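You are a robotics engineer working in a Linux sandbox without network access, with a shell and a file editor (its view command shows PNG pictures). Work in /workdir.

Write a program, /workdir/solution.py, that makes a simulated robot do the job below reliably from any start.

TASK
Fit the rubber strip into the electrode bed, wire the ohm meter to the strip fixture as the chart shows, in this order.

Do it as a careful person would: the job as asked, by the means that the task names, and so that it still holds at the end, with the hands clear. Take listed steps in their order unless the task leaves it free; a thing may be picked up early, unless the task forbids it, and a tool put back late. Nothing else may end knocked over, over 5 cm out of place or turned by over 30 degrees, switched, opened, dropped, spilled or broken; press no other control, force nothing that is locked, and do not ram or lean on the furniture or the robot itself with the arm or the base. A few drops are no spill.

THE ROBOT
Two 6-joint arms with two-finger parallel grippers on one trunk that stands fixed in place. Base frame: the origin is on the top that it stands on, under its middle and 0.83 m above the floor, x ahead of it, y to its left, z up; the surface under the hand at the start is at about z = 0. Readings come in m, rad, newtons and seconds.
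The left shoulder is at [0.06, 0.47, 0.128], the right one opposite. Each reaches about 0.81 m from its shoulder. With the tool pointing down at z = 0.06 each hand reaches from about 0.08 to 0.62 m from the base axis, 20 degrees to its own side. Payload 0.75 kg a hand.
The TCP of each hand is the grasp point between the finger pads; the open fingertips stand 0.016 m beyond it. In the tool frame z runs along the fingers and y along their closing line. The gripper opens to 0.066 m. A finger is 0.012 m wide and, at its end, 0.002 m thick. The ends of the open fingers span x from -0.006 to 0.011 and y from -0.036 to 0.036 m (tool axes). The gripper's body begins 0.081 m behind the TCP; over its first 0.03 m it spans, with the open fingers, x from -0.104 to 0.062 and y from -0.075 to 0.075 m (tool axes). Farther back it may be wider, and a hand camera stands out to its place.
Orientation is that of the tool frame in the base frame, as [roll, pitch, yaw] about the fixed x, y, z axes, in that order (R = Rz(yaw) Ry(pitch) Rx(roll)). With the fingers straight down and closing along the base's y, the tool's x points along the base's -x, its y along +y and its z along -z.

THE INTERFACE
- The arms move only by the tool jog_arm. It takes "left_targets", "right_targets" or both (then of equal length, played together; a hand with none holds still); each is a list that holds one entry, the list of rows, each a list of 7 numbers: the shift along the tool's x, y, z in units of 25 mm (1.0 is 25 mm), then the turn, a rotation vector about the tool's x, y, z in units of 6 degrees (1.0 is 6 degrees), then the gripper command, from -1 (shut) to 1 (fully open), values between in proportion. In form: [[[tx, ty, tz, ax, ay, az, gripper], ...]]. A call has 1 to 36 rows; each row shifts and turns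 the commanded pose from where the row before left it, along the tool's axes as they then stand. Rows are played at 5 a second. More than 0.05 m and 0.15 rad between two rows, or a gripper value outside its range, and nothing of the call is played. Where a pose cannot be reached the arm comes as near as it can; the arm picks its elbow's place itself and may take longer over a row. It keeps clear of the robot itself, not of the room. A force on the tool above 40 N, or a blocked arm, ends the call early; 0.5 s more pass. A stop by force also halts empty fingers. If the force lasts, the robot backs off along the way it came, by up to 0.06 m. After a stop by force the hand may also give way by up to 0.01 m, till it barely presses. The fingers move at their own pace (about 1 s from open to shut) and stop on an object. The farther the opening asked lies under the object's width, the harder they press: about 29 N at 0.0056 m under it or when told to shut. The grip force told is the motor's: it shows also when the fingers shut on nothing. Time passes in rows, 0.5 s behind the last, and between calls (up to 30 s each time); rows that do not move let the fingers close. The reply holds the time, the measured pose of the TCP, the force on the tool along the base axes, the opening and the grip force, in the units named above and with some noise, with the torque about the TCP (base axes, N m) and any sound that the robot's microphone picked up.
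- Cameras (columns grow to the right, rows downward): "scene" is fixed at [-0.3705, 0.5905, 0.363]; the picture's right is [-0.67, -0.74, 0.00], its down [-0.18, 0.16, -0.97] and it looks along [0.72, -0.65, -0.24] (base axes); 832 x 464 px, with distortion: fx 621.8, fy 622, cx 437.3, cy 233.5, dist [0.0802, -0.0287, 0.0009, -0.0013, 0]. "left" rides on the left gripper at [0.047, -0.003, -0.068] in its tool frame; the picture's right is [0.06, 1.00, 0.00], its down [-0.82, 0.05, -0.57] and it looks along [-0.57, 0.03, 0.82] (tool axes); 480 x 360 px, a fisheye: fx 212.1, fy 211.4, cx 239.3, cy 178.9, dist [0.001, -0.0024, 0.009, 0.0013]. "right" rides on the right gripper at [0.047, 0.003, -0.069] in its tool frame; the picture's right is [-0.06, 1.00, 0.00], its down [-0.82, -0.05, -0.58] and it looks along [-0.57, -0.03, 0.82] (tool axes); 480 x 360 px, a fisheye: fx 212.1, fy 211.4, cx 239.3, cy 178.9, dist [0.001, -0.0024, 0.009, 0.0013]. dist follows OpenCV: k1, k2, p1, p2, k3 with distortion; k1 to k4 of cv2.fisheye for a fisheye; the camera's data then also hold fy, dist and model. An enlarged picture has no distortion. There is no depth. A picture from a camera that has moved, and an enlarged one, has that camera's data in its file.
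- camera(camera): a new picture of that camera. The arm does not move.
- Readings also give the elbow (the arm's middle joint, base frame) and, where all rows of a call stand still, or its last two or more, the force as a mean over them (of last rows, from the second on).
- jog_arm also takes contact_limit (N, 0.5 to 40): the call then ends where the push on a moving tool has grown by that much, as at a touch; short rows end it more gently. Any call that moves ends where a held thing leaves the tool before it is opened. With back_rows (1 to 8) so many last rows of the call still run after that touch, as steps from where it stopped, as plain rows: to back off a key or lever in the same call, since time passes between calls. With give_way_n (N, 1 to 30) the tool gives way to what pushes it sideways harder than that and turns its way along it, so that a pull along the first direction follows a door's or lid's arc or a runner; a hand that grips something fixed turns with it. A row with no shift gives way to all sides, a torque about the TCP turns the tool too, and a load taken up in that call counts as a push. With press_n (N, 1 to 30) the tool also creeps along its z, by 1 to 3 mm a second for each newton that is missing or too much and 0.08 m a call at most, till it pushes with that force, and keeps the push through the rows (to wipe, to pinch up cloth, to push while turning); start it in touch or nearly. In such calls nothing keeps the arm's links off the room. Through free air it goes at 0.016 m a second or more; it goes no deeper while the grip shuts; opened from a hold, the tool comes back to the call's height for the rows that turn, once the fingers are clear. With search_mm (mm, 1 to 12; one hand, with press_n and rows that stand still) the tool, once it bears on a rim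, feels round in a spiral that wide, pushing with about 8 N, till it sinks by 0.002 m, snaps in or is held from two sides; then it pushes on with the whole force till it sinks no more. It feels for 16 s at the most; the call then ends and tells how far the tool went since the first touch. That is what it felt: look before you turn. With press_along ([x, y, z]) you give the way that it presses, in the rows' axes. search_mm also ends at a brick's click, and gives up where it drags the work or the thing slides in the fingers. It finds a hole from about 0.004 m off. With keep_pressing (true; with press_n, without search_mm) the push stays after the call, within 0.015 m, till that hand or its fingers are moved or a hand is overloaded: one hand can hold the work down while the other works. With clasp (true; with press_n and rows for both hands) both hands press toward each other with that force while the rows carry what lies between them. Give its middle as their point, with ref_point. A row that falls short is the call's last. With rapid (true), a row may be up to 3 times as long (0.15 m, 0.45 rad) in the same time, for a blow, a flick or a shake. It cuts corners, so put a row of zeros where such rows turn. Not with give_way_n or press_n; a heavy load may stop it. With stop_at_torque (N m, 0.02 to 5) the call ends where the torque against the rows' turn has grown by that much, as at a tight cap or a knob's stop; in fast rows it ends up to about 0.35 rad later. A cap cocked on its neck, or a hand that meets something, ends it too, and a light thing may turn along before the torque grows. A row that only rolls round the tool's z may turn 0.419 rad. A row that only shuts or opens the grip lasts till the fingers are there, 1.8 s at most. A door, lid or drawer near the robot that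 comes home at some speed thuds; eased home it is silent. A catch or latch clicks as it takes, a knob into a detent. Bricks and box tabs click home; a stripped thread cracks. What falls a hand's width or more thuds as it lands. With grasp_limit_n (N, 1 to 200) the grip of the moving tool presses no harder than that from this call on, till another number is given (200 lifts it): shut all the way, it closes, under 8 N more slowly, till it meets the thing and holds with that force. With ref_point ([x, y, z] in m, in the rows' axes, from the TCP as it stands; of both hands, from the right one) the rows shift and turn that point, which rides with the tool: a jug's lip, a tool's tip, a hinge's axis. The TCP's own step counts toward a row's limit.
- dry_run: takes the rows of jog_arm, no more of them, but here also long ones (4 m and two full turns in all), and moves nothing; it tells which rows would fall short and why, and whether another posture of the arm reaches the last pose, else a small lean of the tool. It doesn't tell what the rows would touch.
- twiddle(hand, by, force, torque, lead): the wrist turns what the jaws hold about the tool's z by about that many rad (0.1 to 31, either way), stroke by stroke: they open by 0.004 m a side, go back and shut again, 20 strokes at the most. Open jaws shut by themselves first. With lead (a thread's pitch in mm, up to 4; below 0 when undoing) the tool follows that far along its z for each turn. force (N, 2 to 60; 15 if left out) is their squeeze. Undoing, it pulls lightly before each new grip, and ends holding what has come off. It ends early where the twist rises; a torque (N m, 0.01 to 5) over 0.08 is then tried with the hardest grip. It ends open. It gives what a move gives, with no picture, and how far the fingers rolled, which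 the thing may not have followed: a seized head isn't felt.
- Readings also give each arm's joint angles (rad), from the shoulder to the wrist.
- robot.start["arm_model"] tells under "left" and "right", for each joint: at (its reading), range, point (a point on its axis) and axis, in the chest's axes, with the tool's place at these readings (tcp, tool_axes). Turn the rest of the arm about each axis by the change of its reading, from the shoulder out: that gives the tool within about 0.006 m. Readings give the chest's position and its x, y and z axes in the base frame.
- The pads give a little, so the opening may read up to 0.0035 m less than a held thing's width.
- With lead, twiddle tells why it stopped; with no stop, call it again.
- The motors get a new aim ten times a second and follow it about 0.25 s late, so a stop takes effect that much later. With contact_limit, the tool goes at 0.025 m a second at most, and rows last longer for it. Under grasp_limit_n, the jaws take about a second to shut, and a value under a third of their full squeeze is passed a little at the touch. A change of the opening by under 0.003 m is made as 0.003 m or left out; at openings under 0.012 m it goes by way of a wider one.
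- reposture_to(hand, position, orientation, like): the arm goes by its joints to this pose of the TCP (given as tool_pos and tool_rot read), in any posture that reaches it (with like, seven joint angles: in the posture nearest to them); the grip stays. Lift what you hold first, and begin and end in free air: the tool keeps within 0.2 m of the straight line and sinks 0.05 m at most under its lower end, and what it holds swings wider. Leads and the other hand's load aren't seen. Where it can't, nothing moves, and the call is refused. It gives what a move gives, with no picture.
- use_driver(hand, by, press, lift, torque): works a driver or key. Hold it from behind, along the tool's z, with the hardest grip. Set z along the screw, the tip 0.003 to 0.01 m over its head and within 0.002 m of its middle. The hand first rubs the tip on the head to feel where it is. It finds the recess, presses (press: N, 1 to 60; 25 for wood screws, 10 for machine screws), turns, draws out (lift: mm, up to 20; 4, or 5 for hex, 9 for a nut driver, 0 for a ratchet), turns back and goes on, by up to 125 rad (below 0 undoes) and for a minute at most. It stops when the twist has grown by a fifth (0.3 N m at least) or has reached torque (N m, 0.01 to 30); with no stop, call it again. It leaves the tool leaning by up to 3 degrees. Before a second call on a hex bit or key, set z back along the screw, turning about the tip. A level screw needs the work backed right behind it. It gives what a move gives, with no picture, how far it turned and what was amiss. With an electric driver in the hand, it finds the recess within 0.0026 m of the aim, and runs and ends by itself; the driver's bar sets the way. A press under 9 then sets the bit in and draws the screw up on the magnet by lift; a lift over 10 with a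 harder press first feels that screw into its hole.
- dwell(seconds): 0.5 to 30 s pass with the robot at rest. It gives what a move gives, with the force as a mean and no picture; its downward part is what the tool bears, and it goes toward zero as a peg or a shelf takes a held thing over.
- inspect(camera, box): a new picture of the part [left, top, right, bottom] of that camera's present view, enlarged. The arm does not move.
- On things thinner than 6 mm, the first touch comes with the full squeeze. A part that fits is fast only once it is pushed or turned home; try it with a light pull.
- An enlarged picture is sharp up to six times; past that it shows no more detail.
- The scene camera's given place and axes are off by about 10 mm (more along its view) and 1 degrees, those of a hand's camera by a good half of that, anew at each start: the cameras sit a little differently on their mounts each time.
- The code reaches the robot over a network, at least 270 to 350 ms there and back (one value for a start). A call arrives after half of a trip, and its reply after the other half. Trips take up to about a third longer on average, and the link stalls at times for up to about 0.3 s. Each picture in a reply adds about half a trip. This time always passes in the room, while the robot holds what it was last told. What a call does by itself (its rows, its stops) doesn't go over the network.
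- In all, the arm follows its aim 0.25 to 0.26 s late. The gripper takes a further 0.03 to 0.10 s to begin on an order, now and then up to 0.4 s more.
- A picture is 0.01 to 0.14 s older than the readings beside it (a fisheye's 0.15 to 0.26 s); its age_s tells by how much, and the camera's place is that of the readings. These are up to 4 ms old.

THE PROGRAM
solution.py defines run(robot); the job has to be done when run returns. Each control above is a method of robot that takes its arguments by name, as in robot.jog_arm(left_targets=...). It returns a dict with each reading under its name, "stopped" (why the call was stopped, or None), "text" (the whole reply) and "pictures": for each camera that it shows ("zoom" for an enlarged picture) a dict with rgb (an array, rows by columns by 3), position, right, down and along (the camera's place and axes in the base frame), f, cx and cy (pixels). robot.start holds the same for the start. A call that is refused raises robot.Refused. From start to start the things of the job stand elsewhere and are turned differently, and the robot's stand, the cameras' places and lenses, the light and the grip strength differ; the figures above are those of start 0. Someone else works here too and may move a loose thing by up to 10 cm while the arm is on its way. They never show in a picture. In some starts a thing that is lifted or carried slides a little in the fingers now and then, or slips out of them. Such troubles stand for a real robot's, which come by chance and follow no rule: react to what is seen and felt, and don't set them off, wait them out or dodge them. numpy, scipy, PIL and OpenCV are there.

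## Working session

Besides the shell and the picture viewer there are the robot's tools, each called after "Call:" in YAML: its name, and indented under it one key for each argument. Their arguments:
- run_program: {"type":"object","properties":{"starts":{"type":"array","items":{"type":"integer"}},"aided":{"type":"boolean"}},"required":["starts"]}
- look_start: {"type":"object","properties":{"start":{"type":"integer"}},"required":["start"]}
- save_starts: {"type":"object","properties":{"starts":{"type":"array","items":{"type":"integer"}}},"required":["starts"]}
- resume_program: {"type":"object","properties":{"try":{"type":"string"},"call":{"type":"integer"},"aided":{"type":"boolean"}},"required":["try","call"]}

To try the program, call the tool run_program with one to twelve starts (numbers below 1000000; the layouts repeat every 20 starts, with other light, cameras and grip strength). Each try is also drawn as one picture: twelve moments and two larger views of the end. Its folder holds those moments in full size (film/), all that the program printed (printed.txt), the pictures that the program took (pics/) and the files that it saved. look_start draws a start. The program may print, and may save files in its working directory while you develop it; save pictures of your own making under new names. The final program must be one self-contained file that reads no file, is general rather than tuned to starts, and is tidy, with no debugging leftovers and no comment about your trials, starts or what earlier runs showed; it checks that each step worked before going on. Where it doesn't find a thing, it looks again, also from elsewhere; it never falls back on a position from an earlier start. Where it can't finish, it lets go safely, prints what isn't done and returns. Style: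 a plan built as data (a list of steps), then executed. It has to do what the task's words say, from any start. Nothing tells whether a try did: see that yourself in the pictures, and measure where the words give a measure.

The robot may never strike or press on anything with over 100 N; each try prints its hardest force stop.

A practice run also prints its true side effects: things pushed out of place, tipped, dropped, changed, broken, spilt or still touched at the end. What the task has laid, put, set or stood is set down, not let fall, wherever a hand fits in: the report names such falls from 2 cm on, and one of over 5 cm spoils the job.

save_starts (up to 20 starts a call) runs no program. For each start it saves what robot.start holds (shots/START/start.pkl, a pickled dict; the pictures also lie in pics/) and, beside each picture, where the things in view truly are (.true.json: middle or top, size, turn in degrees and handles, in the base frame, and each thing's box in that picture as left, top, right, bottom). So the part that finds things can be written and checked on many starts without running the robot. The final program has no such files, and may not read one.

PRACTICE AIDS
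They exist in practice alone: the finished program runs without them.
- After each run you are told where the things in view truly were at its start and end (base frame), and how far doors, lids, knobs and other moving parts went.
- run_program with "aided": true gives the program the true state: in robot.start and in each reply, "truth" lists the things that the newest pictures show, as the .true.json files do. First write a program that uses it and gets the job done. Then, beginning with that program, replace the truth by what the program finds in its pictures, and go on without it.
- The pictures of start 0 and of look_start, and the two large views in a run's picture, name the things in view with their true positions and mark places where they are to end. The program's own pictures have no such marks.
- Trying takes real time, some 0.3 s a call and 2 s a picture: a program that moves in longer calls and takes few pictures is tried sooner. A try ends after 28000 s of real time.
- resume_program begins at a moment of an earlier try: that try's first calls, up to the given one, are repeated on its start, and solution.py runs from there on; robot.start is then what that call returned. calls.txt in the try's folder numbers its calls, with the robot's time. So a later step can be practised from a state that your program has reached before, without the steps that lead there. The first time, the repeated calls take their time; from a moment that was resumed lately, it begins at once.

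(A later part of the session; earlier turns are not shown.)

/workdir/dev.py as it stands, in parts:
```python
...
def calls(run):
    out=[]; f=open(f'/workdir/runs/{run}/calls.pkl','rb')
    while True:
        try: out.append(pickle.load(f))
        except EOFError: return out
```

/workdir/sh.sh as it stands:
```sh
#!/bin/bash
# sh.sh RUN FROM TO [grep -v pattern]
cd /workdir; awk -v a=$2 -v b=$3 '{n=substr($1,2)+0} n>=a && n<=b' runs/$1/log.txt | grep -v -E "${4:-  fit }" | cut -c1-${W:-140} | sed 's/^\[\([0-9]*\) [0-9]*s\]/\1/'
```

```bash
cd /workdir; sed -n 341,700p p6_job.py; cat dbg.py
```

```text
            gaps.append(np.linalg.norm(points - np.clip(points, [0, -half, -1], [depth, half, height]), axis=1).min())
        return min(gaps)

    def travel(self, goals, lowest=0.07):
        """Move hands to these poses, keeping as low as the boxes allow."""
        routes = {}
        for arm, goal in goals.items():
            for height in np.arange(lowest, 0.18, 0.02):
                route = [raised(arm.tool, height), raised(goal, height), goal]
                across = arm.route(route[:2], [3, 10])[3:]
                if min(self.room(arm.tool_at(joints)) for joints in across) > 0.015:
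                    break
            routes[arm] = route
        self.rig.move(routes)

    def park(self, arms):
        """Take these hands out of the way."""
        rests = {arm: hand_pose([0.2, 0.34 * arm.sign, 0.22]) for arm in arms}
        rests = {arm: rest for arm, rest in rests.items() if np.linalg.norm((arm.tool - rest)[:3, 3]) > 0.03}
        if rests:
            self.travel(rests)

    # ---- finding, taking and leaving loose things

    def spot(self, thing, picture, middle, size):
        """Where a picture suggests that the thing lies, within a square round a place; the best first."""
        found = find_flat(picture, thing.colour, thing.TEMPLATE, middle, (size, size), 0.45)
        feet = [arm.chain.points[0][:2] for arm in self.rig.arms]
        return [T for _, T in found if np.linalg.norm(T[:2, 3] - feet, axis=1).min() > 0.13]

    def look_out(self, arms, lookout):
        """A picture from each of these hands, high over the table, and the middle of what it shows."""
        between = np.mean([box[1] for box in self.rig.boxes.values()]) / 3
        places = {arm: np.multiply(lookout, [1, arm.sign, 1]) + Y * between for arm in arms}
        for arm in arms:
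            arm.set_opening(FULL_OPENING)
        self.travel({arm: hand_pose(place) for arm, place in places.items()})
        return [(arm, self.rig.look(arm), place * [1, 1, 0] + X * 0.04) for arm, place in places.items()]

    def measure(self, thing, arm, place):
        """Look closely with a hand at a place where the thing seems to lie; gives its fit, or None."""
        picture = self.rig.look(arm, apply(place, thing.SPAN), margin=20)
        guesses = [*self.spot(thing, picture, place[:3, 3], 0.2)[:2], place]
        fit = thing.fit(picture, [(guess, thing.LYING) for guess in guesses if not self.is_taken(thing, guess)])
        return fit if fit and -0.006 < fit.T[2, 3] - self.floor_under(fit.T) < 0.035 else None

    def floor_under(self, T):
        """The height of the box under a place, or of the table."""
        for name, (depth, half, height) in BOX_SIZE.items():
            x, y, _ = apply(inv(self.rig.box(name)), T[:3, 3])
            if 0 < x < depth and abs(y) < half:
                return height
        return 0.0

    def is_taken(self, thing, T):
        """Whether what lies at T is another thing, already in its seat."""
        return any(other.placed and other is not thing and other.colour == thing.colour
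                   and np.linalg.norm((T - self.seat_of(other))[:2, 3]) < 0.025 for other in self.things)

    def search(self, things):
        """Find loose things of one kind, looking from one place after another."""
        found, kind = [], things[0]
        for lookout in self.LOOKOUTS:
            for arm, picture, middle in self.look_out(self.rig.arms, lookout):
                for height in kind.HEIGHTS:
                    for guess in self.spot(kind, picture, middle + Z * height, 0.5)[:3]:
                        if len(found) < len(things) and not self.is_taken(kind, guess) \
                                and all(np.linalg.norm((guess - T)[:2, 3]) > 0.04 for T in found):
                            fit = self.measure(kind, arm, guess)
                            if fit and all(np.linalg.norm((fit.T - T)[:2, 3]) > 0.01 for T in found):
                                found.append(fit.T)
            if len(found) == len(things):
                break
        if not found:
            raise Trouble(f"the {kind.name} can't be found")
        if len(found) < len(things):
            things = [min(things, key=lambda thing: np.linalg.norm(found[0][:3, 3] - thing.arm.chain.points[0]))]
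        for thing, T in zip(things, sorted(found, key=lambda T: -T[1, 3])):
            thing.place = T

    def has_room(self, arm, hand):
        """Whether the arm gets to this pose, clear of the boxes."""
        return self.room(hand) > 4 * MM and arm.reaches(hand)

    def grasp_of(self, thing):
        for hand in thing.grasps():
            if self.has_room(thing.arm, hand):
                return hand
        raise Trouble(f"there is no room to take the {thing.name}")

    def grasp(self, things):
        """Look at things from just above, go down and shut the fingers on them."""
        rig = self.rig
        for thing in things:
            thing.arm.set_opening(thing.OPENING)
        for _ in range(3):
            hands = {thing.arm: self.grasp_of(thing) for thing in things}
            self.travel({arm: shifted(hand, Z * 0.03) for arm, hand in hands.items()})
            for thing in things:
                if not thing.placed:
                    fit = self.measure(thing, thing.arm, thing.place)
                    if not fit:
                        raise Trouble(f"the {thing.name} isn't where it was")
                    thing.place = fit.T
            steps = np.array([step_between(hands[thing.arm], self.grasp_of(thing)) for thing in things])
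            if np.abs(steps[:, :3]).max() < 0.015 and np.abs(steps[:, 3:]).max() < 15 * DEG:
                break
        hands = {thing.arm: self.grasp_of(thing) for thing in things}
        rig.move({arm: [shifted(hand, Z * 0.018), shifted(hand, Z * 0.007)] for arm, hand in hands.items()}, pace=0.012)
        for _ in range(3):
            slacks = {arm: arm.slack for arm in hands}
            rig.run_up({arm: [shifted(hand, Z * up) for up in (0.007, 0.002, 0)] for arm, hand in hands.items()}, 0.6)
            for thing in things:
                if thing.arm in hands and (thing.arm.tool - hands[thing.arm])[2, 3] > 5 * MM:
                    thing.arm.slack = slacks[thing.arm]
                    raise Trouble(f"the fingers don't get down to the {thing.name}")
            hands = {arm: hand for arm, hand in hands.items()
                     if (np.abs(arm.tool - hand)[:3, 3] > [2.5 * MM, 2.5 * MM, 1.2 * MM]).any()}
            if not hands:
                break
        rig.set_jaws({thing.arm: 0.0 for thing in things})
        for thing in things:
            thing.held = inv(thing.arm.tool) @ thing.place

    def take(self, things):
        """Pick up these things, or one of them where both hands can't work at once; gives those taken."""
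        if any(thing.place is None for thing in things):
            self.search(things)
        things = [thing for thing in things if thing.place is not None]
        if np.ptp([thing.place[1, 3] for thing in things]) < 0.2:
            things = things[:1]
        self.park(set(self.rig.arms) - {thing.arm for thing in things})
        self.grasp(things)
        self.rig.move({thing.arm: [shifted(thing.arm.tool, Z * 0.025)] for thing in things}, pace=0.015)
        for thing in things:
            self.view_held(thing)
        return things

    def check_grip(self, thing):
        if thing.arm.opening < thing.WIDTH / 2:
            raise Trouble(f"the {thing.name} isn't in the fingers")
        if abs(thing.arm.opening - thing.WIDTH + 1.5 * MM) > 3 * MM:
            self.put_down([thing])
            raise Trouble(f"the {thing.name} sits badly in the fingers")

    def view_held(self, thing, more=np.zeros((0, 3))):
        """Measure how a thing sits in the fingers; gives the picture, which also shows the further points."""
        self.check_grip(thing)
        if thing is self.strip and thing.held[0, 0] > 0:
            thing.held, thing.place = (T @ level([0, 0, 0], np.pi) for T in (thing.held, thing.place))
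        picture = self.rig.look(thing.arm, np.vstack([apply(thing.carried, thing.SPAN), more]))
        hand = picture.eye @ inv(thing.arm.mount)
        fit = thing.fit(picture, [(hand @ thing.held, cov) for cov in (spread([3, 1.5, 2], 4), spread([7, 4, 4], 12))])
        if not fit:
            self.put_down([thing])
            raise Trouble(f"the {thing.name} can't be made out in the fingers")
        thing.held = inv(hand) @ fit.T
        return picture

    def release(self, things):
        self.rig.ease([thing.arm for thing in things])
        self.rig.set_jaws({thing.arm: thing.WIDTH + 0.011 for thing in things})
        backs = {thing.arm: thing.arm.tool @ pose(-Z * 0.02) for thing in things}
        for thing in things:
            thing.place, thing.held = thing.carried, None
        self.rig.move({arm: [back, shifted(back, Z * 0.015)] for arm, back in backs.items()}, pace=0.015, rest=0)

    def put_down(self, things):
        """Let go of things: in their seats if they have got there, else where they were taken from."""
        hands = {thing.arm: thing.hand_for(thing.place) for thing in things if not thing.placed}
        if hands:
            self.travel({arm: shifted(hand, Z * 0.015) for arm, hand in hands.items()})
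            self.rig.move({arm: [hand] for arm, hand in hands.items()}, pace=0.006)
        if things:
            self.release(things)

    # ---- the strip

    def lay_strip(self):
        rig, strip = self.rig, self.strip
        beside = apply(rig.box("fixture"), [0.03, -0.21, 0])
        self.travel({strip.arm: hand_pose(beside + [-0.08, 0, 0.2])})
        guesses = self.spot(strip, rig.look(strip.arm), beside + Z * strip.HEIGHTS[0], 0.4)
        fits = [fit for guess in guesses[:3] if (fit := self.measure(strip, strip.arm, guess))]
        strip.place = max(fits, key=lambda fit: fit.share).T if fits else None
        self.install([strip])

    def advance_strip(self, things):
        if not self.strip.placed:
            if self.strip.held is None:
                self.take(things)
            self.nest_strip(self.aim_strip())
            self.strip.placed = True
        self.put_down(self.in_hand())
        self.review([self.strip.arm])

    def aim_strip(self):
        """Measure the strip against the fixture's plain top, then the bed from right above it; gives its seat."""
        rig, strip, arm = self.rig, self.strip, self.strip.arm
        self.travel({arm: strip.hand_for(self.seat_of(strip) @ pose([0, -0.033, 0.023]))}, lowest=0.10)
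        self.view_held(strip)
        seat = self.seat_of(strip)
        rig.move({arm: [strip.hand_for(shifted(seat, Z * 0.02))]}, pace=0.015)
        self.check_grip(strip)
        rig.doubt("fixture", 2, 0.5)
        picture = rig.look(arm, apply(seat, corners([-0.07, -0.045, -0.02], [0.06, 0.045, 0])))
        return self.seat_of(strip, self.sight(arm, picture, box_shape("fixture", 3)))

    def nest_strip(self, seat):
        """Dip one corner of the strip into the bed, draw it against the walls there, and level it."""
        rig, strip, arm = self.rig, self.strip, self.strip.arm
        corner, seat = np.array([-50, -10, -3]) * MM, shifted(seat, Z * 2.5 * MM)

        def hand(shift, roll, pitch, yaw):
            axes = turn(Z * yaw * DEG) @ turn(-Y * pitch * DEG) @ turn(X * roll * DEG)
            return strip.hand_for(seat @ pose(np.multiply(shift, MM) + corner, axes) @ pose(-corner))

        def follow(stages):
            """Each stage: the corner's shift from its seat (mm), the strip's turn (degrees), the push (N) and its point."""
            aims = arm.aims_for(arm.route([hand(shift, *angles) for shift, angles, _, _ in stages], [2] * len(stages)))
            leads = [arm.strain(apply(seat, corner * [end, 1, 1]), seat[:3, :3] @ push) for *_, push, end in stages]
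            leads = [mean for before, lead in zip([0, *leads], leads) for mean in ((before + lead) / 2, lead)]
            rig.play({arm: arm.rows_to(np.add(aims, leads)) + arm.still_rows(1)})
            return (inv(seat) @ strip.carried)[:3, 3]

        for _ in range(4):
            rig.run_up({arm: [hand([4, 3, up], 11, 5, 0) for up in (15, 10, 7.5)]}, 0.6)
            if np.abs(apply(inv(seat) @ strip.carried, corner) - corner - np.array([4, 3, 7.5]) * MM).max() < 1.5 * MM:
                break
        nested = follow([([4, 3, 0], (11, 5, 0), [0, 0, 0], 1), ([-1, 3, 0], (11, 5, 0), [-1, 0, 0], 1),
                         ([-1, 1, 0], (11, 5, 1), [-2, -1.5, 0], 1), ([-1, 1, 0], (11, 0, 1), [-2, -1.5, 0], 1),
                         ([-1, -1, 0], (11, 0, 0), [-2, -2.5, 0], 0), ([-1, -1, 0], (0, 0, 0), [-2, -2.5, -1], 0),
                         ([0, 0, -1], (0, 0, 0), [0, 0, -1], 0)])
        tugged = follow([([1, 1, 0], (0, 0, 0), [3.5, 3, 0], 0)])
        follow([([0, 0, -2], (0, 0, 0), [0, 0, 0], 0)])
        if np.abs([nested, tugged]).max() > 3.5 * MM:
            raise Trouble("the strip hasn't gone into the bed")

    # ---- the leads

    def survey_leads(self):
        for arm, picture, middle in self.look_out(self.rig.arms, self.LOOKOUTS[0]):
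            for plug in sum(self.leads.values(), []):
                if plug.arm is arm:
                    plug.place = next(iter(self.spot(plug, picture, middle + [-0.04, 0, plug.HEIGHTS[0]], 0.32)), None)

    def wire(self, colour):
        self.install(self.leads[colour])

    def advance_lead(self, plugs):
        loose = [plug for plug in plugs if plug.placed]
        if loose and not self.in_hand():
            self.park(set(self.rig.arms) - {plug.arm for plug in loose})
            self.grasp(loose)
        held = self.in_hand() or self.take(plugs)
        outside = [plug for plug in held if not plug.placed]
        if outside:
            self.park(set(self.rig.arms) - {plug.arm for plug in held})
            self.enter(self.aim_plugs(outside))
        for plug, attempt in product(held, range(3)):
            if plug.placed and not plug.fast:
                Push(self.rig, plug, plug.carried @ pose(X * 4 * MM)).again(attempt)
        self.put_down([plug for plug in held if plug.placed])
        if self.in_hand():
            raise Trouble(f"the {held[0].colour} lead doesn't find its socket")
        self.review([plug.arm for plug in plugs])

    def aim_plugs(self, plugs):
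        """Bring held plugs before their sockets, and measure each with its socket in one picture."""
        rig = self.rig
        for plug in plugs:
            seats = [pose(plug.seat[:3, 3], turn(-X * plug.arm.sign * roll * DEG)) for roll in (0, 10, 20, -10, 30)]
            seats = [seat for seat in seats if self.has_room(plug.arm, plug.hand_for(rig.box(plug.box) @ seat))]
            if not seats:
                self.put_down([plug])
                raise Trouble(f"the {plug.name} can't be put in the way it is held")
            plug.seat = seats[0]
        self.travel({p.arm: self.view_pose(p.arm, ([-60, p.arm.sign * p.seat[1, 3] / MM / 2, 105], 0, 35, 0))
                     for p in plugs}, lowest=0.06)
        for plug in plugs:
            self.check_grip(plug)
            self.sight(plug.arm, self.look_at_front(plug.arm))
        sockets = {plug: self.seat_of(plug) for plug in plugs}
        rig.move({p.arm: [p.hand_at(s, -17)] for p, s in sockets.items()}, pace=0.015, rest=0)
        rig.run_up({p.arm: [p.hand_at(s, depth) for depth in (-19, -13, -9)] for p, s in sockets.items()}, 1.0)
        for plug in plugs:
            picture = self.view_held(plug, apply(sockets[plug], [Z * 0.012]))
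            sockets[plug] = self.seat_of(plug, self.sight(plug.arm, picture, socket_shape(plug.seat[:3, 3])))
        return sockets

    def enter(self, sockets):
        """Run the pins up to their sockets until they stand in line with them, and push them in."""
        astray = sockets
        for _ in range(5):
            self.rig.run_up({p.arm: [p.hand_at(s, depth) for depth in (-11, -5.5, -2.5)]
                             for p, s in astray.items()}, 0.7)
            astray = {p: s for p, s in astray.items() if np.linalg.norm(p.tip_in(s)[1:]) > 0.9 * MM}
            if not astray:
                break
        for plug, socket in sockets.items():
            self.check_grip(plug)
            push = Push(self.rig, plug, socket)
            plug.placed = push.feel_in()
            if plug.placed:
                push.first()
            else:
                self.rig.move({plug.arm: [plug.hand_at(socket, -15)]}, pace=0.01)

    # ---- the end

    def clear_hands(self):
        self.put_down(self.in_hand())
        self.park(self.rig.arms)


PLAN = [
    ("find the meter and the fixture", Job.find_boxes),
    ("calibrate the arms", Job.calibrate),
    ("fit the strip into the electrode bed", Job.lay_strip),
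    ("look over the leads", Job.survey_leads),
    *[(f"wire {ours} to {theirs} with the {colour} lead", Job.wire, colour) for colour, (ours, theirs) in WIRING.items()],
    ("clear the hands", Job.clear_hands),
]


def run(robot):
    job = Job(robot)
    for k, (_, step, *arguments) in enumerate(PLAN):
        try:
            step(job, *arguments)
        except (Trouble, robot.Refused) as trouble:
            print(f"Giving up: {trouble}. Not done:", "; ".join(name for name, *_ in PLAN[k:-1]))
            job.take_stock()
            job.clear_hands()
            return
    print("The strip is in its bed and all five leads are plugged in.")
"""practice wrapper: logs every call and draws every fit"""
import sys, pickle, os, time, cv2, numpy as np
sys.path.insert(0,'/workdir')
import main as M
from dev import Rec
np.set_printoptions(precision=2,suppress=True,linewidth=200)
LOG=None; NF=[0]; CLOCK=[0,0]
def log(*a):
    global LOG
    if LOG is None: LOG=open('log.txt','w')
    print(f'[{CLOCK[1]} {CLOCK[0]:.0f}s]',*a,file=LOG,flush=True)
def overlay(pic,shape,T,text='',sc=1):
    im=pic.rgb[...,::-1].astype(np.uint8); im=cv2.resize(im,None,fx=sc,fy=sc,interpolation=cv2.INTER_CUBIC)
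    E=M.edges_in_view(pic,shape,T)
    for u in pic.project(M.apply(T,E[:,:3])): cv2.circle(im,tuple(int(v) for v in ((u+.5)*sc-.5)*16),14,(255,0,255),-1,cv2.LINE_AA,4)
    im=im[::-1,::-1].copy(); cv2.putText(im,text,(25,14),0,.45,(0,255,0),1); return im
_fit=M.fit_shape
def fit_shape(pic,tone,shape,expected,cov,*a,**k):
    f=_fit(pic,tone,shape,expected,cov,*a,**k); NF[0]+=1
    os.makedirs('fits',exist_ok=True); name=shape.__qualname__.split('.')[0]; d=M.step_between(expected,f.T)
    cv2.imwrite(f'fits/{NF[0]:03d}_{name}.jpg',overlay(pic,shape,f.T,f'{NF[0]} c{CLOCK[1]} {f.share:.2f} {f.count}'))
    if not os.path.exists('/workdir/quiet'): log(f'  fit {NF[0]} {name} share {f.share:.2f} n {f.count} d',d[:3]*1000,d[3:]/M.DEG,'sd',np.sqrt(np.diag(f.cov))[:3]*1000,np.sqrt(np.diag(f.cov))[3:]/M.DEG)
    return f
class Rec2(Rec):
    def __getattr__(s,n):
        fn=Rec.__getattr__(s,n)
        def call(**k):
            r=fn(**k); CLOCK[1]+=1; CLOCK[0]=r.get('clock',CLOCK[0]); s.last=r
            if 'truth' in r: s.truth=r['truth']
            extra=[l for l in r['text'].split('\n') if n not in('camera','inspect') and not l.startswith(('clock','left_','right_','chest','left joints','right joints'))]
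            extra=[l for l in extra if not l.startswith(('stops so far','heard: snap'))]
            if r.get('stopped') and 'blocked' in r['stopped']: pass
            elif extra or r.get('stopped'): log('  !',n,extra)
            return r
        return call
def hook(robot):
    M.fit_shape=fit_shape; r=Rec2(robot); r.truth=robot.start.get('truth'); return r
def keep(job,name,**more):
    rig=job.rig; saved=dict(rig.__dict__)
    rig.__dict__={k:v for k,v in saved.items() if k!='robot' and not callable(v)}
    pickle.dump(({k:v for k,v in job.__dict__.items() if not callable(v)},more,CLOCK[1]),open(name+'.pkl','wb'))
    rig.__dict__=saved
    log('checkpoint',name,CLOCK[1]); print('checkpoint',name,CLOCK[1])
def restore(robot,path):
    d,more,n=pickle.load(open(path,'rb')); job=M.Job.__new__(M.Job); job.__dict__.update(d); job.rig.robot=robot; CLOCK[1]=n
    return job,more
SHOTS=[]
def shot(rig,arm,tag,pts=None,**more):
    pic=rig.look(arm,pts); os.makedirs('sh',exist_ok=True)
    pickle.dump(dict(pic=pic,mount=arm.mount,opening=arm.opening,truth=rig.robot.truth,**more),open(f'sh/{CLOCK[1]:03d}_{tag}.pkl','wb'))
    cv2.imwrite(f'sh/{CLOCK[1]:03d}_{tag}.jpg',pic.rgb[::-1,::-1,::-1].astype(np.uint8))
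    return pic
def tr(robot,n): return [(t.get('centre',t.get('top')),t['yaw'],t.get('tilt')) for t in (robot.truth or []) if n in t['name']]
def trace(job):
    import builtins
    M.print=lambda *a: (log('PRINT',*a),builtins.print(*a))
    def wrap(name,after=None,before=True):
        f=getattr(job,name)
        def g(*a,**k):
            if before: log('>',name,*[getattr(x,'name',getattr(x,'side',x)) for y in a for x in (y if isinstance(y,(list,dict,set)) else [y]) if not isinstance(x,np.ndarray)])
            r=f(*a,**k)
            if after: after(r,*a)
            return r
        setattr(job,name,g)
    for n in 'search grasp aim_strip nest_strip advance_lead aim_plugs release review find_boxes'.split():
        if hasattr(job,n): wrap(n)
    F6=lambda v:' '.join('%5.1f'%x for x in np.r_[v[:3]*1000,v[3:]/M.DEG])
    P=M.Push; stroke=P.stroke; init=P.__init__; end=P.end
    def pinit(s,rig,plug,socket):
        init(s,rig,plug,socket); s.s0=socket; log('> push',plug.name,F6(step_between(socket,plug.carried@M.pose(M.X*M.PIN))),'J3 %.2f'%plug.arm.joints[2],'roll %.0f'%(M.turn_vector(plug.seat[:3,:3])[0]/M.DEG))
    def pstroke(s,stages,lean=0.):
        stroke(s,stages,lean); r=s.rig.robot.last; s.F=stages[0][1]
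        log('  F %4.1f goal %4.1f lean %.2f'%(*stages[1][::-1],lean) if stages[0][0]<30 else '  JAB lean %.2f'%lean,F6(step_between(s.s0,s.plug.carried@M.pose(M.X*M.PIN))),s.arm.force,r.get('heard') or '',(r['stopped'] or '')[28:60])
    def pend(s):
        end(s); log('  END',s.plug.name,getattr(s,'tag',''),'fast',s.plug.fast,'F',getattr(s,'F',0),'depth %.1f'%s.depth)
    P.__init__,P.stroke,P.end=pinit,pstroke,pend
    wrap('review',lambda r,*a: log('  boxes',*[f'{n} {b[:2]*1000} {b[3]/M.DEG:.1f}' for n,b in job.rig.boxes.items()]),False)
    for t in job.things:
        def review(pic,seat,t=t,f=t.review):
            was=t.fast; f(pic,seat); v=step_between(seat,t.place) if t.place is not None else np.full(6,np.nan)
            near=[x for x in (job.rig.robot.truth or []) if (t.colour+' plug' if t is not job.strip else 'rubber strip')==x['name'] and 'centre' in x and np.linalg.norm(np.array(x['centre'])-seat[:3,3])<.04]
            log('  home?',t.name,'fast',was,'->',t.home,F6(v),[x['centre'] for x in near])
            os.makedirs('rev',exist_ok=True); fn=f'rev/{CLOCK[1]:03d}.pkl'
            if not os.path.exists(fn):
                q=M.copy(pic); q.rgb=None; pickle.dump((q,job.rig.robot.truth),open(fn,'wb'))
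            with open(fn,'ab') as o: pickle.dump((t.name,t.colour,seat,was),o)
        t.review=review
    ru=job.rig.run_up
    def run_up(goals,*a):
        ru(goals,*a); log('  run_up',*[f'{arm.side} {(arm.tool-g[2])[:3,3]*1000} F {arm.force}' for arm,g in goals.items()])
    job.rig.run_up=run_up
from main import step_between
def whole(robot):
    import traceback
    robot=hook(robot); init=M.Job.__init__
    def traced(job,r): init(job,r); trace(job)
    M.Job.__init__=traced
    try: M.run(robot)
    except Exception: log(traceback.format_exc()); print('CRASH',traceback.format_exc()[-300:])
```

```bash
cd /workdir; grep -n -E "PRINT|!" runs/026_start109/log.txt | cut -c1-260 | head -40
```

```text
98:[98 176s]   ! jog_arm ['stopped in row 3 (left hand): the force on the tool passed its limit at 42 N (the readings are from after the stop); the commanded pose is now the measured one']
99:[98 176s] PRINT Starting over: stopped in row 3 (left hand): the force on the tool passed its limit at 42 N (the readings are from after the stop); the commanded pose is now the measured one
109:[109 197s]   ! jog_arm ['stopped in row 5 (left hand): the force on the tool passed its limit at 41 N (the readings are from after the stop); the commanded pose is now the measured one']
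110:[109 197s] PRINT Starting over: stopped in row 5 (left hand): the force on the tool passed its limit at 41 N (the readings are from after the stop); the commanded pose is now the measured one
120:[120 218s]   ! jog_arm ['stopped in row 5 (left hand): the force on the tool passed its limit at 40 N (the readings are from after the stop); the commanded pose is now the measured one']
121:[120 218s] PRINT Starting over: stopped in row 5 (left hand): the force on the tool passed its limit at 40 N (the readings are from after the stop); the commanded pose is now the measured one
131:[131 238s]   ! jog_arm ['stopped in row 6 (left hand): the force on the tool passed its limit at 41 N (the readings are from after the stop); the commanded pose is now the measured one']
132:[131 238s] PRINT Starting over: stopped in row 6 (left hand): the force on the tool passed its limit at 41 N (the readings are from after the stop); the commanded pose is now the measured one
142:[142 258s]   ! jog_arm ['stopped in row 4 (left hand): the force on the tool passed its limit at 47 N (the readings are from after the stop); the commanded pose is now the measured one']
143:[142 258s] PRINT Starting over: stopped in row 4 (left hand): the force on the tool passed its limit at 47 N (the readings are from after the stop); the commanded pose is now the measured one
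153:[153 279s]   ! jog_arm ['stopped in row 5 (left hand): the force on the tool passed its limit at 42 N (the readings are from after the stop); the commanded pose is now the measured one']
154:[153 279s] PRINT Starting over: stopped in row 5 (left hand): the force on the tool passed its limit at 42 N (the readings are from after the stop); the commanded pose is now the measured one
164:[164 300s]   ! jog_arm ['stopped in row 5 (left hand): the force on the tool passed its limit at 44 N (the readings are from after the stop); the commanded pose is now the measured one']
165:[164 300s] PRINT Starting over: stopped in row 5 (left hand): the force on the tool passed its limit at 44 N (the readings are from after the stop); the commanded pose is now the measured one
175:[175 320s]   ! jog_arm ['stopped in row 5 (left hand): the force on the tool passed its limit at 41 N (the readings are from after the stop); the commanded pose is now the measured one']
176:[175 320s] PRINT Starting over: stopped in row 5 (left hand): the force on the tool passed its limit at 41 N (the readings are from after the stop); the commanded pose is now the measured one
186:[186 341s]   ! jog_arm ['stopped in row 6 (left hand): the force on the tool passed its limit at 44 N (the readings are from after the stop); the commanded pose is now the measured one']
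187:[186 341s] PRINT Starting over: stopped in row 6 (left hand): the force on the tool passed its limit at 44 N (the readings are from after the stop); the commanded pose is now the measured one
197:[197 362s]   ! jog_arm ['stopped in row 6 (left hand): the force on the tool passed its limit at 40 N (the readings are from after the stop); the commanded pose is now the measured one']
198:[197 362s] PRINT Starting over: stopped in row 6 (left hand): the force on the tool passed its limit at 40 N (the readings are from after the stop); the commanded pose is now the measured one
208:[208 383s]   ! jog_arm ['stopped in row 5 (left hand): the force on the tool passed its limit at 44 N (the readings are from after the stop); the commanded pose is now the measured one']
209:[208 383s] PRINT Giving up: stopped in row 5 (left hand): the force on the tool passed its limit at 44 N (the readings are from after the stop); the commanded pose is now the measured one. Not done: wire SENSE + to B with the yellow lead; wire GUARD to E w
```

```bash
cd /workdir; grep -n -E "PRINT|!" runs/026_start119/log.txt | cut -c1-260 | head -20; echo; grep -n -E "PRINT|!" runs/026_start103/log.txt | cut -c1-260 | head -20
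```

```text
165:[154 277s]   ! jog_arm ['stopped in row 1 (left hand): the force on the tool passed its limit at 44 N (the readings are from after the stop); the commanded pose is now the measured one']
166:[154 277s] PRINT Starting over: stopped in row 1 (left hand): the force on the tool passed its limit at 44 N (the readings are from after the stop); the commanded pose is now the measured one
180:[169 306s]   ! jog_arm ['stopped in row 1 (left hand): the force on the tool passed its limit at 40 N (the readings are from after the stop); the commanded pose is now the measured one']
181:[169 306s] PRINT Starting over: stopped in row 1 (left hand): the force on the tool passed its limit at 40 N (the readings are from after the stop); the commanded pose is now the measured one
192:[183 333s]   ! jog_arm ['stopped in row 1 (left hand): the force on the tool passed its limit at 40 N (the readings are from after the stop); the commanded pose is now the measured one']
193:[183 333s] PRINT Starting over: stopped in row 1 (left hand): the force on the tool passed its limit at 40 N (the readings are from after the stop); the commanded pose is now the measured one
388:[315 558s] PRINT The strip is in its bed and all five leads are plugged in.

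213:[199 327s]   ! jog_arm ['stopped in row 3 (left hand): the force on the tool passed its limit at 40 N (the readings are from after the stop); the commanded pose is now the measured one']
239:[208 340s] PRINT Starting over: not right home: green plug for GUARD
265:[234 385s]   ! jog_arm ['stopped in row 3 (left hand): the force on the tool passed its limit at 40 N (the readings are from after the stop); the commanded pose is now the measured one']
281:[242 396s] PRINT Starting over: not right home: green plug for GUARD
287:[249 411s]   ! jog_arm ['stopped in row 3 (left hand): the force on the tool passed its limit at 44 N (the readings are from after the stop); the commanded pose is now the measured one']
291:[251 414s]   ! jog_arm ['stopped in row 3 (left hand): the force on the tool passed its limit at 44 N (the readings are from after the stop); the commanded pose is now the measured one']
316:[268 437s] PRINT Starting over: not right home: green plug for GUARD
341:[292 475s]   ! jog_arm ['stopped in row 3 (left hand): the force on the tool passed its limit at 42 N (the readings are from after the stop); the commanded pose is now the measured one']
357:[300 486s] PRINT Starting over: not right home: green plug for GUARD
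397:[332 535s] PRINT Starting over: not right home: green plug for GUARD
412:[347 560s]   ! jog_arm ['stopped in row 3 (left hand): the force on the tool passed its limit at 40 N (the readings are from after the stop); the commanded pose is now the measured one']
438:[364 585s] PRINT Starting over: not right home: green plug for GUARD
459:[385 619s]   ! jog_arm ['stopped in row 3 (left hand): the force on the tool passed its limit at 40 N (the readings are from after the stop); the commanded pose is now the measured one']
461:[386 620s]   ! jog_arm ['stopped in row 3 (left hand): the force on the tool passed its limit at 40 N (the readings are from after the stop); the commanded pose is now the measured one']
486:[403 644s] PRINT Starting over: not right home: green plug for GUARD
491:[409 656s]   ! jog_arm ['stopped in row 3 (left hand): the force on the tool passed its limit at 40 N (the readings are from after the stop); the commanded pose is now the measured one']
495:[411 659s]   ! jog_arm ['stopped in row 3 (left hand): the force on the tool passed its limit at 43 N (the readings are from after the stop); the commanded pose is now the measured one']
499:[413 662s]   ! jog_arm ['stopped in row 3 (left hand): the force on the tool passed its limit at 42 N (the readings are from after the stop); the commanded pose is now the measured one']
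515:[421 673s] PRINT Starting over: not right home: green plug for GUARD
562:[460 731s] PRINT Starting over: not right home: green plug for GUARD
```

```bash
cd /workdir; ./sh.sh 026_start109 84 112 | cut -c1-220; cat replay.py; cat dev.py; ls runs/026_start109 runs/026_start109/pics | head -60
```

```text
84   F 12.0 goal 13.5 lean 0.40  13.5  -0.8  -0.1  -0.1   0.0  -0.2 [-12.5   1.3   5. ]  
85   F 14.0 goal 13.8 lean 0.40  14.2  -0.9  -0.0  -0.1   0.1  -0.3 [-16.2  -2.6   6.1]  
86   F 16.0 goal 14.5 lean 0.40  18.4  -1.2  -0.3  -0.2  -0.1  -0.5 [-17.1   0.    5.4] snap 
87   END red plug for A lean.4/leak0 fast True F 16 depth 18.3
87 > release red plug for FORCE + red plug for A
90 > review left right
92   home? red plug for FORCE + fast True -> True   0.2   0.0   0.0   0.0   0.0   0.0 [[0.341, 0.224, 0.032]]
93   home? strip fast False -> True  -0.0  -0.4   0.2   1.7  -0.1  -0.0 [[0.387, -0.059, 0.07]]
93   home? red plug for A fast True -> True   0.4  -0.0   0.0   0.0   0.0   0.0 [[0.341, 0.004, 0.032]]
93   boxes fixture [354.08 -62.4 ] -0.7 meter [356.47 157.8 ] -0.5
93 > advance_lead yellow plug for SENSE + yellow plug for B
93 > grasp yellow plug for SENSE + yellow plug for B
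98   ! jog_arm ['stopped in row 3 (left hand): the force on the tool passed its limit at 42 N (the readings are from after the stop);
98 PRINT Starting over: stopped in row 3 (left hand): the force on the tool passed its limit at 42 N (the readings are from after the
99 > advance_lead yellow plug for SENSE + yellow plug for B
99 > search yellow plug for SENSE + yellow plug for B
104 > grasp yellow plug for SENSE + yellow plug for B
109   ! jog_arm ['stopped in row 5 (left hand): the force on the tool passed its limit at 41 N (the readings are from after the stop)
109 PRINT Starting over: stopped in row 5 (left hand): the force on the tool passed its limit at 41 N (the readings are from after th
110 > advance_lead yellow plug for SENSE + yellow plug for B
110 > search yellow plug for SENSE + yellow plug for B
"""replay a recorded run offline (replies in recorded order), stop when `until(job,n)` or calls run out"""
import numpy as np, cv2, pickle, main as M
from dev import calls
np.set_printoptions(precision=2,suppress=True,linewidth=200)
class End(BaseException): pass
class Replay:
    class Refused(Exception): pass
    def __init__(s,run,upto=None):
        s.c=calls(run); s.start=s.c[0][2]; s.n=0; s.upto=upto or len(s.c)-1; s.truth=s.start.get('truth')
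    def __getattr__(s,name):
        def call(**k):
            if s.n>=s.upto: raise End()
            n,kk,r=s.c[s.n+1]
            if n!=name: print('replay diverged at',s.n+1,n,name); raise End()
            s.n+=1; s.truth=r.get('truth',s.truth); return r
        return call
def replay(run,upto=None,patch=None):
    robot=Replay(run,upto); job=M.Job(robot)
    if patch: patch(job)
    try:
        for _,step,*a in M.PLAN: step(job,*a)
    except (End,M.Trouble) as e: pass
    return job,robot
def checkpoints(run,method,which,tag=None):
    """pickle the job just before the k-th calls of a method -> ck/<run>_<method><k>.pkl"""
    import os; os.makedirs('ck',exist_ok=True); count=[0]
    robot=Replay(run); job=M.Job(robot); f=getattr(job,method)
    def g(*a):
        k=count[0]; count[0]+=1
        if k in which:
            rig=job.rig; r=rig.robot; rig.robot=None
            pickle.dump(({n:v for n,v in job.__dict__.items() if not callable(v)},dict(args=a),robot.n),open(f'ck/{run}_{method}{k}.pkl','wb')); rig.robot=r
            print(f'ck/{run}_{method}{k}.pkl call',robot.n,[getattr(x,'name',x) for y in a for x in (y if isinstance(y,(list,dict,set)) else [y])],flush=True)
            if k==max(which): raise End()
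        return f(*a)
    setattr(job,method,g)
    try:
        for _,step,*a in M.PLAN: step(job,*a)
    except (End,M.Trouble): pass
import numpy as np, pickle, os, time, json, cv2
from scipy.spatial.transform import Rotation as Rot

def rot_of(rpy): return Rot.from_euler('xyz', rpy).as_matrix()
def down(yaw=0., tilt=0., roll=0.):
    return Rot.from_euler('z', yaw, degrees=True).as_matrix() @ Rot.from_euler('x', roll, degrees=True).as_matrix() @ Rot.from_euler('y', -tilt, degrees=True).as_matrix() @ np.diag([-1., 1, -1])

def camR(pic): 
    M=np.array([pic['right'],pic['down'],pic['along']]).T
    u,_,v=np.linalg.svd(M); return u@v
def projc(pic,X):
    X=np.asarray(X,float)
    if pic.get('model')=='fisheye':
        r=np.hypot(X[...,0],X[...,1])+1e-12; th=np.arctan2(r,X[...,2]); k=pic['dist']
        d=th*(1+k[0]*th**2+k[1]*th**4+k[2]*th**6+k[3]*th**8)
        return np.stack([pic['cx']+pic['f']*d*X[...,0]/r, pic['cy']+pic['fy']*d*X[...,1]/r],-1)
    x=X[...,0]/X[...,2]; y=X[...,1]/X[...,2]
    if pic.get('model')=='radial':
        k=pic['dist']; r2=x*x+y*y; s=1+k[0]*r2+k[1]*r2**2+k[4]*r2**3
        x,y=x*s+2*k[2]*x*y+k[3]*(r2+2*x*x), y*s+k[2]*(r2+2*y*y)+2*k[3]*x*y
    return np.stack([pic['cx']+pic['f']*x,pic['cy']+pic.get('fy',pic['f'])*y],-1)
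def proj(pic,P): return projc(pic,(np.asarray(P)-pic['position'])@camR(pic))
def box_of(pic,P,m=10):
    uv=proj(pic,P); h,w=pic['rgb'].shape[:2]
    lo=np.maximum(uv.min(0)-m,0); hi=np.minimum(uv.max(0)+m,[w,h])
    return [int(lo[0]),int(lo[1]),int(hi[0]),int(hi[1])]

class Arm:
    def __init__(s, robot, side):
        s.robot, s.side = robot, side
        s.read(robot.start); s.cp, s.cR = s.p.copy(), s.R.copy(); s.g = 1.0
    def read(s, r):
        s.p = np.array(r[s.side+'_tool_pos']); s.R = rot_of(r[s.side+'_tool_rot']); s.last = r
    def rows(s, p, R, g, step=0.03, astep=0.12, hold=0):
        rv = Rot.from_matrix(s.cR.T @ R).as_rotvec()
        n = int(max(1, np.ceil(np.linalg.norm(p-s.cp)/step), np.ceil(np.linalg.norm(rv)/astep)))
        out = []; Rk = s.cR
        for k in range(n):
            out.append(list(Rk.T @ (p-s.cp)/n/0.025) + list(rv/n/np.radians(6)) + [g])
            Rk = Rk @ Rot.from_rotvec(rv/n).as_matrix()
        return out + [[0,0,0,0,0,0,g]]*hold
    def go(s, p, R=None, g=None, **k):
        p = np.array(p, float); R = s.cR if R is None else R; s.g = s.g if g is None else g
        kw = {a:k.pop(a) for a in list(k) if a not in ('step','astep','hold')}
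        rows = s.rows(p, R, s.g, **k)
        r = s.robot.jog_arm(**{s.side+'_targets': [[[float(x) for x in w] for w in rows]]}, **kw)
        s.read(r); s.cp, s.cR = p, R
        if 0: print(s.side, "cmd", p.round(4), 'err mm', ((s.p-p)*1000).round(1), 'deg', np.degrees(Rot.from_matrix(s.R@R.T).as_rotvec()).round(2), r['stopped'], r[s.side+'_contact_force'], r['clock'])
        return r

class Rec:
    """logs every call"""
    def __init__(s,robot):
        s._r=robot; s.start=robot.start; s.Refused=robot.Refused; s.f=open('calls.pkl','wb'); pickle.dump(('start',{},robot.start),s.f)
    def __getattr__(s,n):
        fn=getattr(s._r,n)
        def call(**k):
            r=fn(**k); pickle.dump((n,k,r),s.f); s.f.flush(); return r
        return call
def calls(run):
    out=[]; f=open(f'/workdir/runs/{run}/calls.pkl','rb')
    while True:
        try: out.append(pickle.load(f))
        except EOFError: return out
runs/026_start109:
calls.pkl
calls.txt
film
film.png
fits
log.txt
pics
printed.txt
rev
solution.py

runs/026_start109/pics:
000_left.json
000_left.png
000_right.json
000_right.png
000_scene.json
000_scene.png
002_zoom.json
002_zoom.png
003_left.json
003_left.png
004_zoom.json
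004_zoom.png
006_right.json
006_right.png
009_zoom.json
009_zoom.png
010_zoom.json
010_zoom.png
012_zoom.json
012_zoom.png
013_zoom.json
013_zoom.png
016_zoom.json
016_zoom.png
017_zoom.json
017_zoom.png
019_zoom.json
019_zoom.png
020_zoom.json
020_zoom.png
023_zoom.json
023_zoom.png
024_zoom.json
024_zoom.png
026_right.json
026_right.png
027_zoom.json
027_zoom.png
029_zoom.json
029_zoom.png
033_zoom.json
033_zoom.png
039_zoom.json
039_zoom.png
042_zoom.json
042_zoom.png
044_zoom.json
```

```bash
cd /workdir; ./sh.sh 026_start119 140 200 | cut -c1-180
```

```text
140 > review left right
142   home? red plug for FORCE + fast True -> True  -0.4   0.0   0.0   0.0   0.0   0.0 [[0.291, 0.324, 0.032]]
142   home? yellow plug for SENSE + fast True -> True  -0.8   0.0   0.0   0.0   0.0   0.0 [[0.29, 0.292, 0.032]]
143   home? strip fast False -> True  -0.0  -0.2   0.6   0.9  -0.2  -0.0 [[0.338, 0.041, 0.07]]
143   home? red plug for A fast True -> True   0.6   0.0   0.0   0.0   0.0   0.0 [[0.291, 0.104, 0.032]]
143   home? yellow plug for B fast True -> True   0.7   0.0   0.0   0.0   0.0   0.0 []
143   boxes fixture [305.72  36.84] -0.9 meter [308.73 258.  ] -0.9
143 > advance_lead green plug for GUARD green plug for E
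143 > grasp green plug for GUARD green plug for E
151   run_up left [ 1.37 -0.23  3.16] F [-1.1  3.9 21.8] right [1.61 0.39 1.12] F [-0.8 -0.3  9.8]
152   run_up left [ 0.25 -0.93  2.79] F [-1.1  2.  23.3]
153   run_up left [ 0.38 -0.85  2.44] F [-1.   1.8 27.7]
154   ! jog_arm ['stopped in row 1 (left hand): the force on the tool passed its limit at 44 N (the readings are from after the stop)
154 PRINT Starting over: stopped in row 1 (left hand): the force on the tool passed its limit at 44 N (the readings are from after th
155 > advance_lead green plug for GUARD green plug for E
155 > search green plug for GUARD green plug for E
161 > grasp green plug for GUARD green plug for E
166   run_up left [1.71 0.83 2.94] F [-2.3  3.1 20.9] right [ 2.03 -0.65  1.63] F [-0.5  1.1  8.4]
167   run_up left [ 1.35 -1.8   0.96] F [-0.6  0.1 16.5] right [0.44 0.13 1.7 ] F [-0.4  1.3 11.3]
168   run_up right [-1.07 -0.64  1.62] F [-0.9 -0.7 13.1]
169   ! jog_arm ['stopped in row 1 (left hand): the force on the tool passed its limit at 40 N (the readings are from after the stop)
169 PRINT Starting over: stopped in row 1 (left hand): the force on the tool passed its limit at 40 N (the readings are from after th
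170 > advance_lead green plug for GUARD green plug for E
170 > search green plug for GUARD green plug for E
175 > grasp green plug for GUARD green plug for E
180   run_up left [ 0.73 -0.18  2.86] F [-2.4  2.6 21.9] right [ 2.09 -0.26  1.52] F [ 0.4 -0.2 12.4]
181   run_up left [ 0.54 -0.69  2.79] F [-2.6  2.5 23.9] right [0.89 0.13 1.41] F [-0.6 -2.4  9.5]
182   run_up left [ 0.91 -1.46  2.38] F [-4.6  3.3 29.9] right [0.1  0.41 1.38] F [ 0.2 -0.1 12.6]
183   ! jog_arm ['stopped in row 1 (left hand): the force on the tool passed its limit at 40 N (the readings are from after the stop)
183 PRINT Starting over: stopped in row 1 (left hand): the force on the tool passed its limit at 40 N (the readings are from after th
184 > advance_lead green plug for GUARD green plug for E
184 > search green plug for GUARD green plug for E
190 > grasp green plug for GUARD green plug for E
195   run_up left [-0.7   0.14  0.98] F [-0.3 -0.1 10.4] right [ 2.66 -0.69  1.89] F [0.4 0.6 5.7]
196   run_up right [0.27 0.09 1.65] F [-0.4 -0.8 12.5]
197   run_up right [ 0.16 -0.91  1.75] F [ 0.2 -1.3 13.7]
```

```bash
cd /workdir; cat > t_c.py <<'E'
import sys,numpy as np
from dev import calls
np.set_printoptions(precision=3,suppress=True,linewidth=200)
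c=calls(sys.argv[1]); side=sys.argv[4] if len(sys.argv)>4 else 'left'
for k in range(int(sys.argv[2]),int(sys.argv[3])+1):
    n,kw,r=c[k]
    if n in('camera','inspect'): print(k,n); continue
    t=kw.get(side+'_targets')
    print(k,n,len(t[0]) if t else '-',np.array(r[side+'_tool_pos']),np.array(r[side+'_tool_rot']),r[side+'_contact_force'],r[side+'_opening'],np.array(r[side+'_joint angles']),(r['stopped'] or '')[:20])
E
python3 t_c.py 026_start109 93 110; ls runs/026_start109/pics | grep -E "^(09[4-9]|10[0-9])_.*png"; ls runs/026_start109/fits | sed -n 25,50p | tr '\n' ' '
```

```text
93 inspect
94 jog_arm 20 [0.31  0.242 0.061] [-2.99   0.363 -1.527] [1.0, -0.8, 2.8] 0.0256 [ 0.93   0.213  0.     1.93  -0.347  1.236  2.67 ] 
95 inspect
96 inspect
97 jog_arm 5 [0.312 0.242 0.048] [-2.948  0.369 -1.506] [-10.6, 7.2, 30.7] 0.0246 [ 0.944  0.236  0.     1.957 -0.387  1.187  2.731] 
98 jog_arm 9 [0.311 0.241 0.049] [-2.948  0.361 -1.501] [-2.2, 0.9, 8.0] 0.025 [ 0.944  0.232  0.     1.957 -0.382  1.185  2.735] stopped in row 3 (le
99 dwell - [0.311 0.241 0.05 ] [-2.946  0.361 -1.501] [-2.7, 0.8, 7.7] 0.0253 [ 0.944  0.232  0.     1.957 -0.384  1.187  2.737] 
100 jog_arm 21 [0.17  0.245 0.212] [ 3.094 -0.04  -3.084] [0.5, -0.4, -4.1] 0.0656 [ 1.101 -0.318  0.     1.957  0.019  1.562  1.157] 
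101 camera
102 camera
103 inspect
104 inspect
105 jog_arm 20 [0.313 0.24  0.055] [-2.891  0.368 -1.494] [1.1, -0.9, 2.5] 0.0256 [ 0.969  0.218  0.     1.969 -0.435  1.185  2.78 ] 
106 inspect
107 inspect
108 jog_arm 5 [0.311 0.241 0.047] [-2.95   0.354 -1.503] [-7.0, 2.6, 34.4] 0.0253 [ 0.941  0.23   0.     1.963 -0.382  1.175  2.733] 
109 jog_arm 9 [0.311 0.241 0.049] [-2.944  0.347 -1.499] [-4.6, 0.8, 8.5] 0.0253 [ 0.942  0.225  0.     1.967 -0.38   1.171  2.738] stopped in row 5 (le
110 dwell - [0.311 0.241 0.049] [-2.944  0.347 -1.499] [-4.0, 1.7, 7.7] 0.0253 [ 0.942  0.225  0.     1.965 -0.38   1.171  2.738] 
025_Strip.jpg 026_Strip.jpg 027_Strip.jpg 028_Strip.jpg 029_box_shape.jpg 030_box_shape.jpg 031_Strip.jpg 032_Plug.jpg 033_Plug.jpg 034_Plug.jpg 035_Plug.jpg 036_box_shape.jpg 037_box_shape.jpg 038_Plug.jpg 039_socket_shape.jpg 040_Plug.jpg 041_socket_shape.jpg 042_box_shape.jpg 043_Plug.jpg 044_box_shape.jpg 045_Strip.jpg 046_Plug.jpg 047_Plug.jpg 048_Plug.jpg 049_Plug.jpg 050_Plug.jpg 
```

```bash
cd /workdir; python3 t_c.py 026_start119 143 156; ls runs/026_start119/pics | grep -E "^(14[4-9]|15[0-9])_.*png"; cat mont.py
```

```text
143 inspect
144 jog_arm 20 [0.197 0.303 0.06 ] [-3.126  0.398 -1.661] [0.4, -0.8, 3.0] 0.0256 [ 1.091 -0.065  0.     2.307 -0.237  1.237  2.683] 
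145 inspect
146 inspect
147 jog_arm 9 [0.184 0.299 0.057] [-3.129  0.403 -2.141] [-0.4, -0.7, 3.0] 0.0256 [ 1.244 -0.134  0.     2.402 -0.351  1.148  2.431] 
148 inspect
149 inspect
150 jog_arm 4 [0.185 0.3   0.036] [-3.14   0.407 -2.128] [-0.9, -1.3, 3.4] 0.0256 [ 1.234 -0.072  0.     2.423 -0.358  1.077  2.463] 
151 jog_arm 9 [0.185 0.298 0.031] [ 3.14   0.408 -2.145] [-1.1, 3.9, 21.8] 0.026 [ 1.237 -0.051  0.     2.426 -0.365  1.056  2.461] 
152 jog_arm 9 [0.184 0.298 0.031] [-3.136  0.403 -2.136] [-1.1, 2.0, 23.3] 0.026 [ 1.241 -0.052  0.     2.429 -0.363  1.051  2.471] 
153 jog_arm 9 [0.184 0.298 0.03 ] [-3.133  0.398 -2.135] [-1.0, 1.8, 27.7] 0.0262 [ 1.239 -0.056  0.     2.433 -0.363  1.044  2.471] 
154 jog_arm 4 [0.181 0.299 0.031] [ 3.136  0.402 -2.166] [3.1, -3.4, 6.2] 0.0124 [ 1.251 -0.063  0.     2.438 -0.36   1.052  2.454] stopped in row 1 (le
155 dwell - [0.181 0.299 0.031] [ 3.133  0.401 -2.164] [-0.8, 2.5, 5.8] 0.0124 [ 1.25  -0.063  0.     2.436 -0.356  1.054  2.45 ] 
156 jog_arm 20 [0.17  0.274 0.213] [ 3.096  0.004 -3.101] [-1.8, 2.9, -2.4] 0.066 [ 1.08  -0.417  0.     2.035 -0.021  1.562  1.121] 
import sys, cv2, numpy as np
def mont(files, out, cols, scale=1.0, rot=False):
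    ims=[cv2.imread(f) if isinstance(f,str) else f for f in files]
    if rot: ims=[i[::-1,::-1].copy() for i in ims]
    ims=[cv2.resize(i,None,fx=scale,fy=scale,interpolation=cv2.INTER_AREA if scale<1 else cv2.INTER_CUBIC) for i in ims]
    h=max(i.shape[0] for i in ims); w=max(i.shape[1] for i in ims)
    rows=(len(ims)+cols-1)//cols
    M=np.zeros((rows*h,cols*w,3),np.uint8)
    for k,i in enumerate(ims):
        r,c=divmod(k,cols); M[r*h:r*h+i.shape[0],c*w:c*w+i.shape[1]]=i
        cv2.putText(M,str(k),(c*w+3,r*h+14),0,0.5,(0,255,255),1)
    cv2.imwrite(out,M)
if __name__=='__main__':
    mont(sys.argv[4:],sys.argv[1],int(sys.argv[2]),float(sys.argv[3]))
```

```bash
cd /workdir; R=runs/026_start109; python3 mont.py v/a.png 2 1.0 $R/fits/047_Plug.jpg $R/fits/048_Plug.jpg $R/pics/101_left.png $R/pics/095_zoom.png; ls $R/film; grep -l . $R/printed.txt; python3 - <<'E'
import sys; sys.path.insert(0,'/workdir')
from dev import calls
c=calls('026_start109')
for k in (0,95,101):
    print(k,[(t['name'],t.get('centre',t.get('top')),t.get('yaw')) for t in c[k][2]['truth'] if 'yellow' in t['name'] or 'meter'==t['name'] or 'ohm' in t['name']])
E
```

```text
00_0s.png
01_23s.png
02_51s.png
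03_71s.png
04_103s.png
05_121s.png
06_155s.png
07_185s.png
08_233s.png
09_274s.png
10_348s.png
11_390s.png
runs/026_start109/printed.txt
0 [('yellow lead', [0.286, 0.0, 0.011], None), ('yellow plug', [0.312, 0.238, 0.014], -6.0)]
95 [('yellow lead', [0.286, 0.0, 0.011], None), ('yellow plug', [0.312, 0.238, 0.014], -6.0)]
101 [('yellow lead', [0.286, 0.0, 0.011], None), ('yellow plug', [0.312, 0.238, 0.014], -6.0)][ WARN:0@0.009] global loadsave.cpp:275 findDecoder imread_('runs/026_start109/pics/101_left.png'): can't open/read file: check file path/integrity
[ WARN:0@0.009] global loadsave.cpp:275 findDecoder imread_('runs/026_start109/pics/095_zoom.png'): can't open/read file: check file path/integrity
Traceback (most recent call last):
  File "/workdir/mont.py", line 14, in <module>
    mont(sys.argv[4:],sys.argv[1],int(sys.argv[2]),float(sys.argv[3]))
    ~~~~^^^^^^^^^^^^^^^^^^^^^^^^^^^^^^^^^^^^^^^^^^^^^^^^^^^^^^^^^^^^^^
  File "/workdir/mont.py", line 5, in mont
    ims=[cv2.resize(i,None,fx=scale,fy=scale,interpolation=cv2.INTER_AREA if scale<1 else cv2.INTER_CUBIC) for i in ims]
         ~~~~~~~~~~^^^^^^^^^^^^^^^^^^^^^^^^^^^^^^^^^^^^^^^^^^^^^^^^^^^^^^^^^^^^^^^^^^^^^^^^^^^^^^^^^^^^^^^
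cv2.error: OpenCV(4.12.0) /io/opencv/modules/imgproc/src/resize.cpp:4208: error: (-215:Assertion failed) !ssize.empty() in function 'resize'
```

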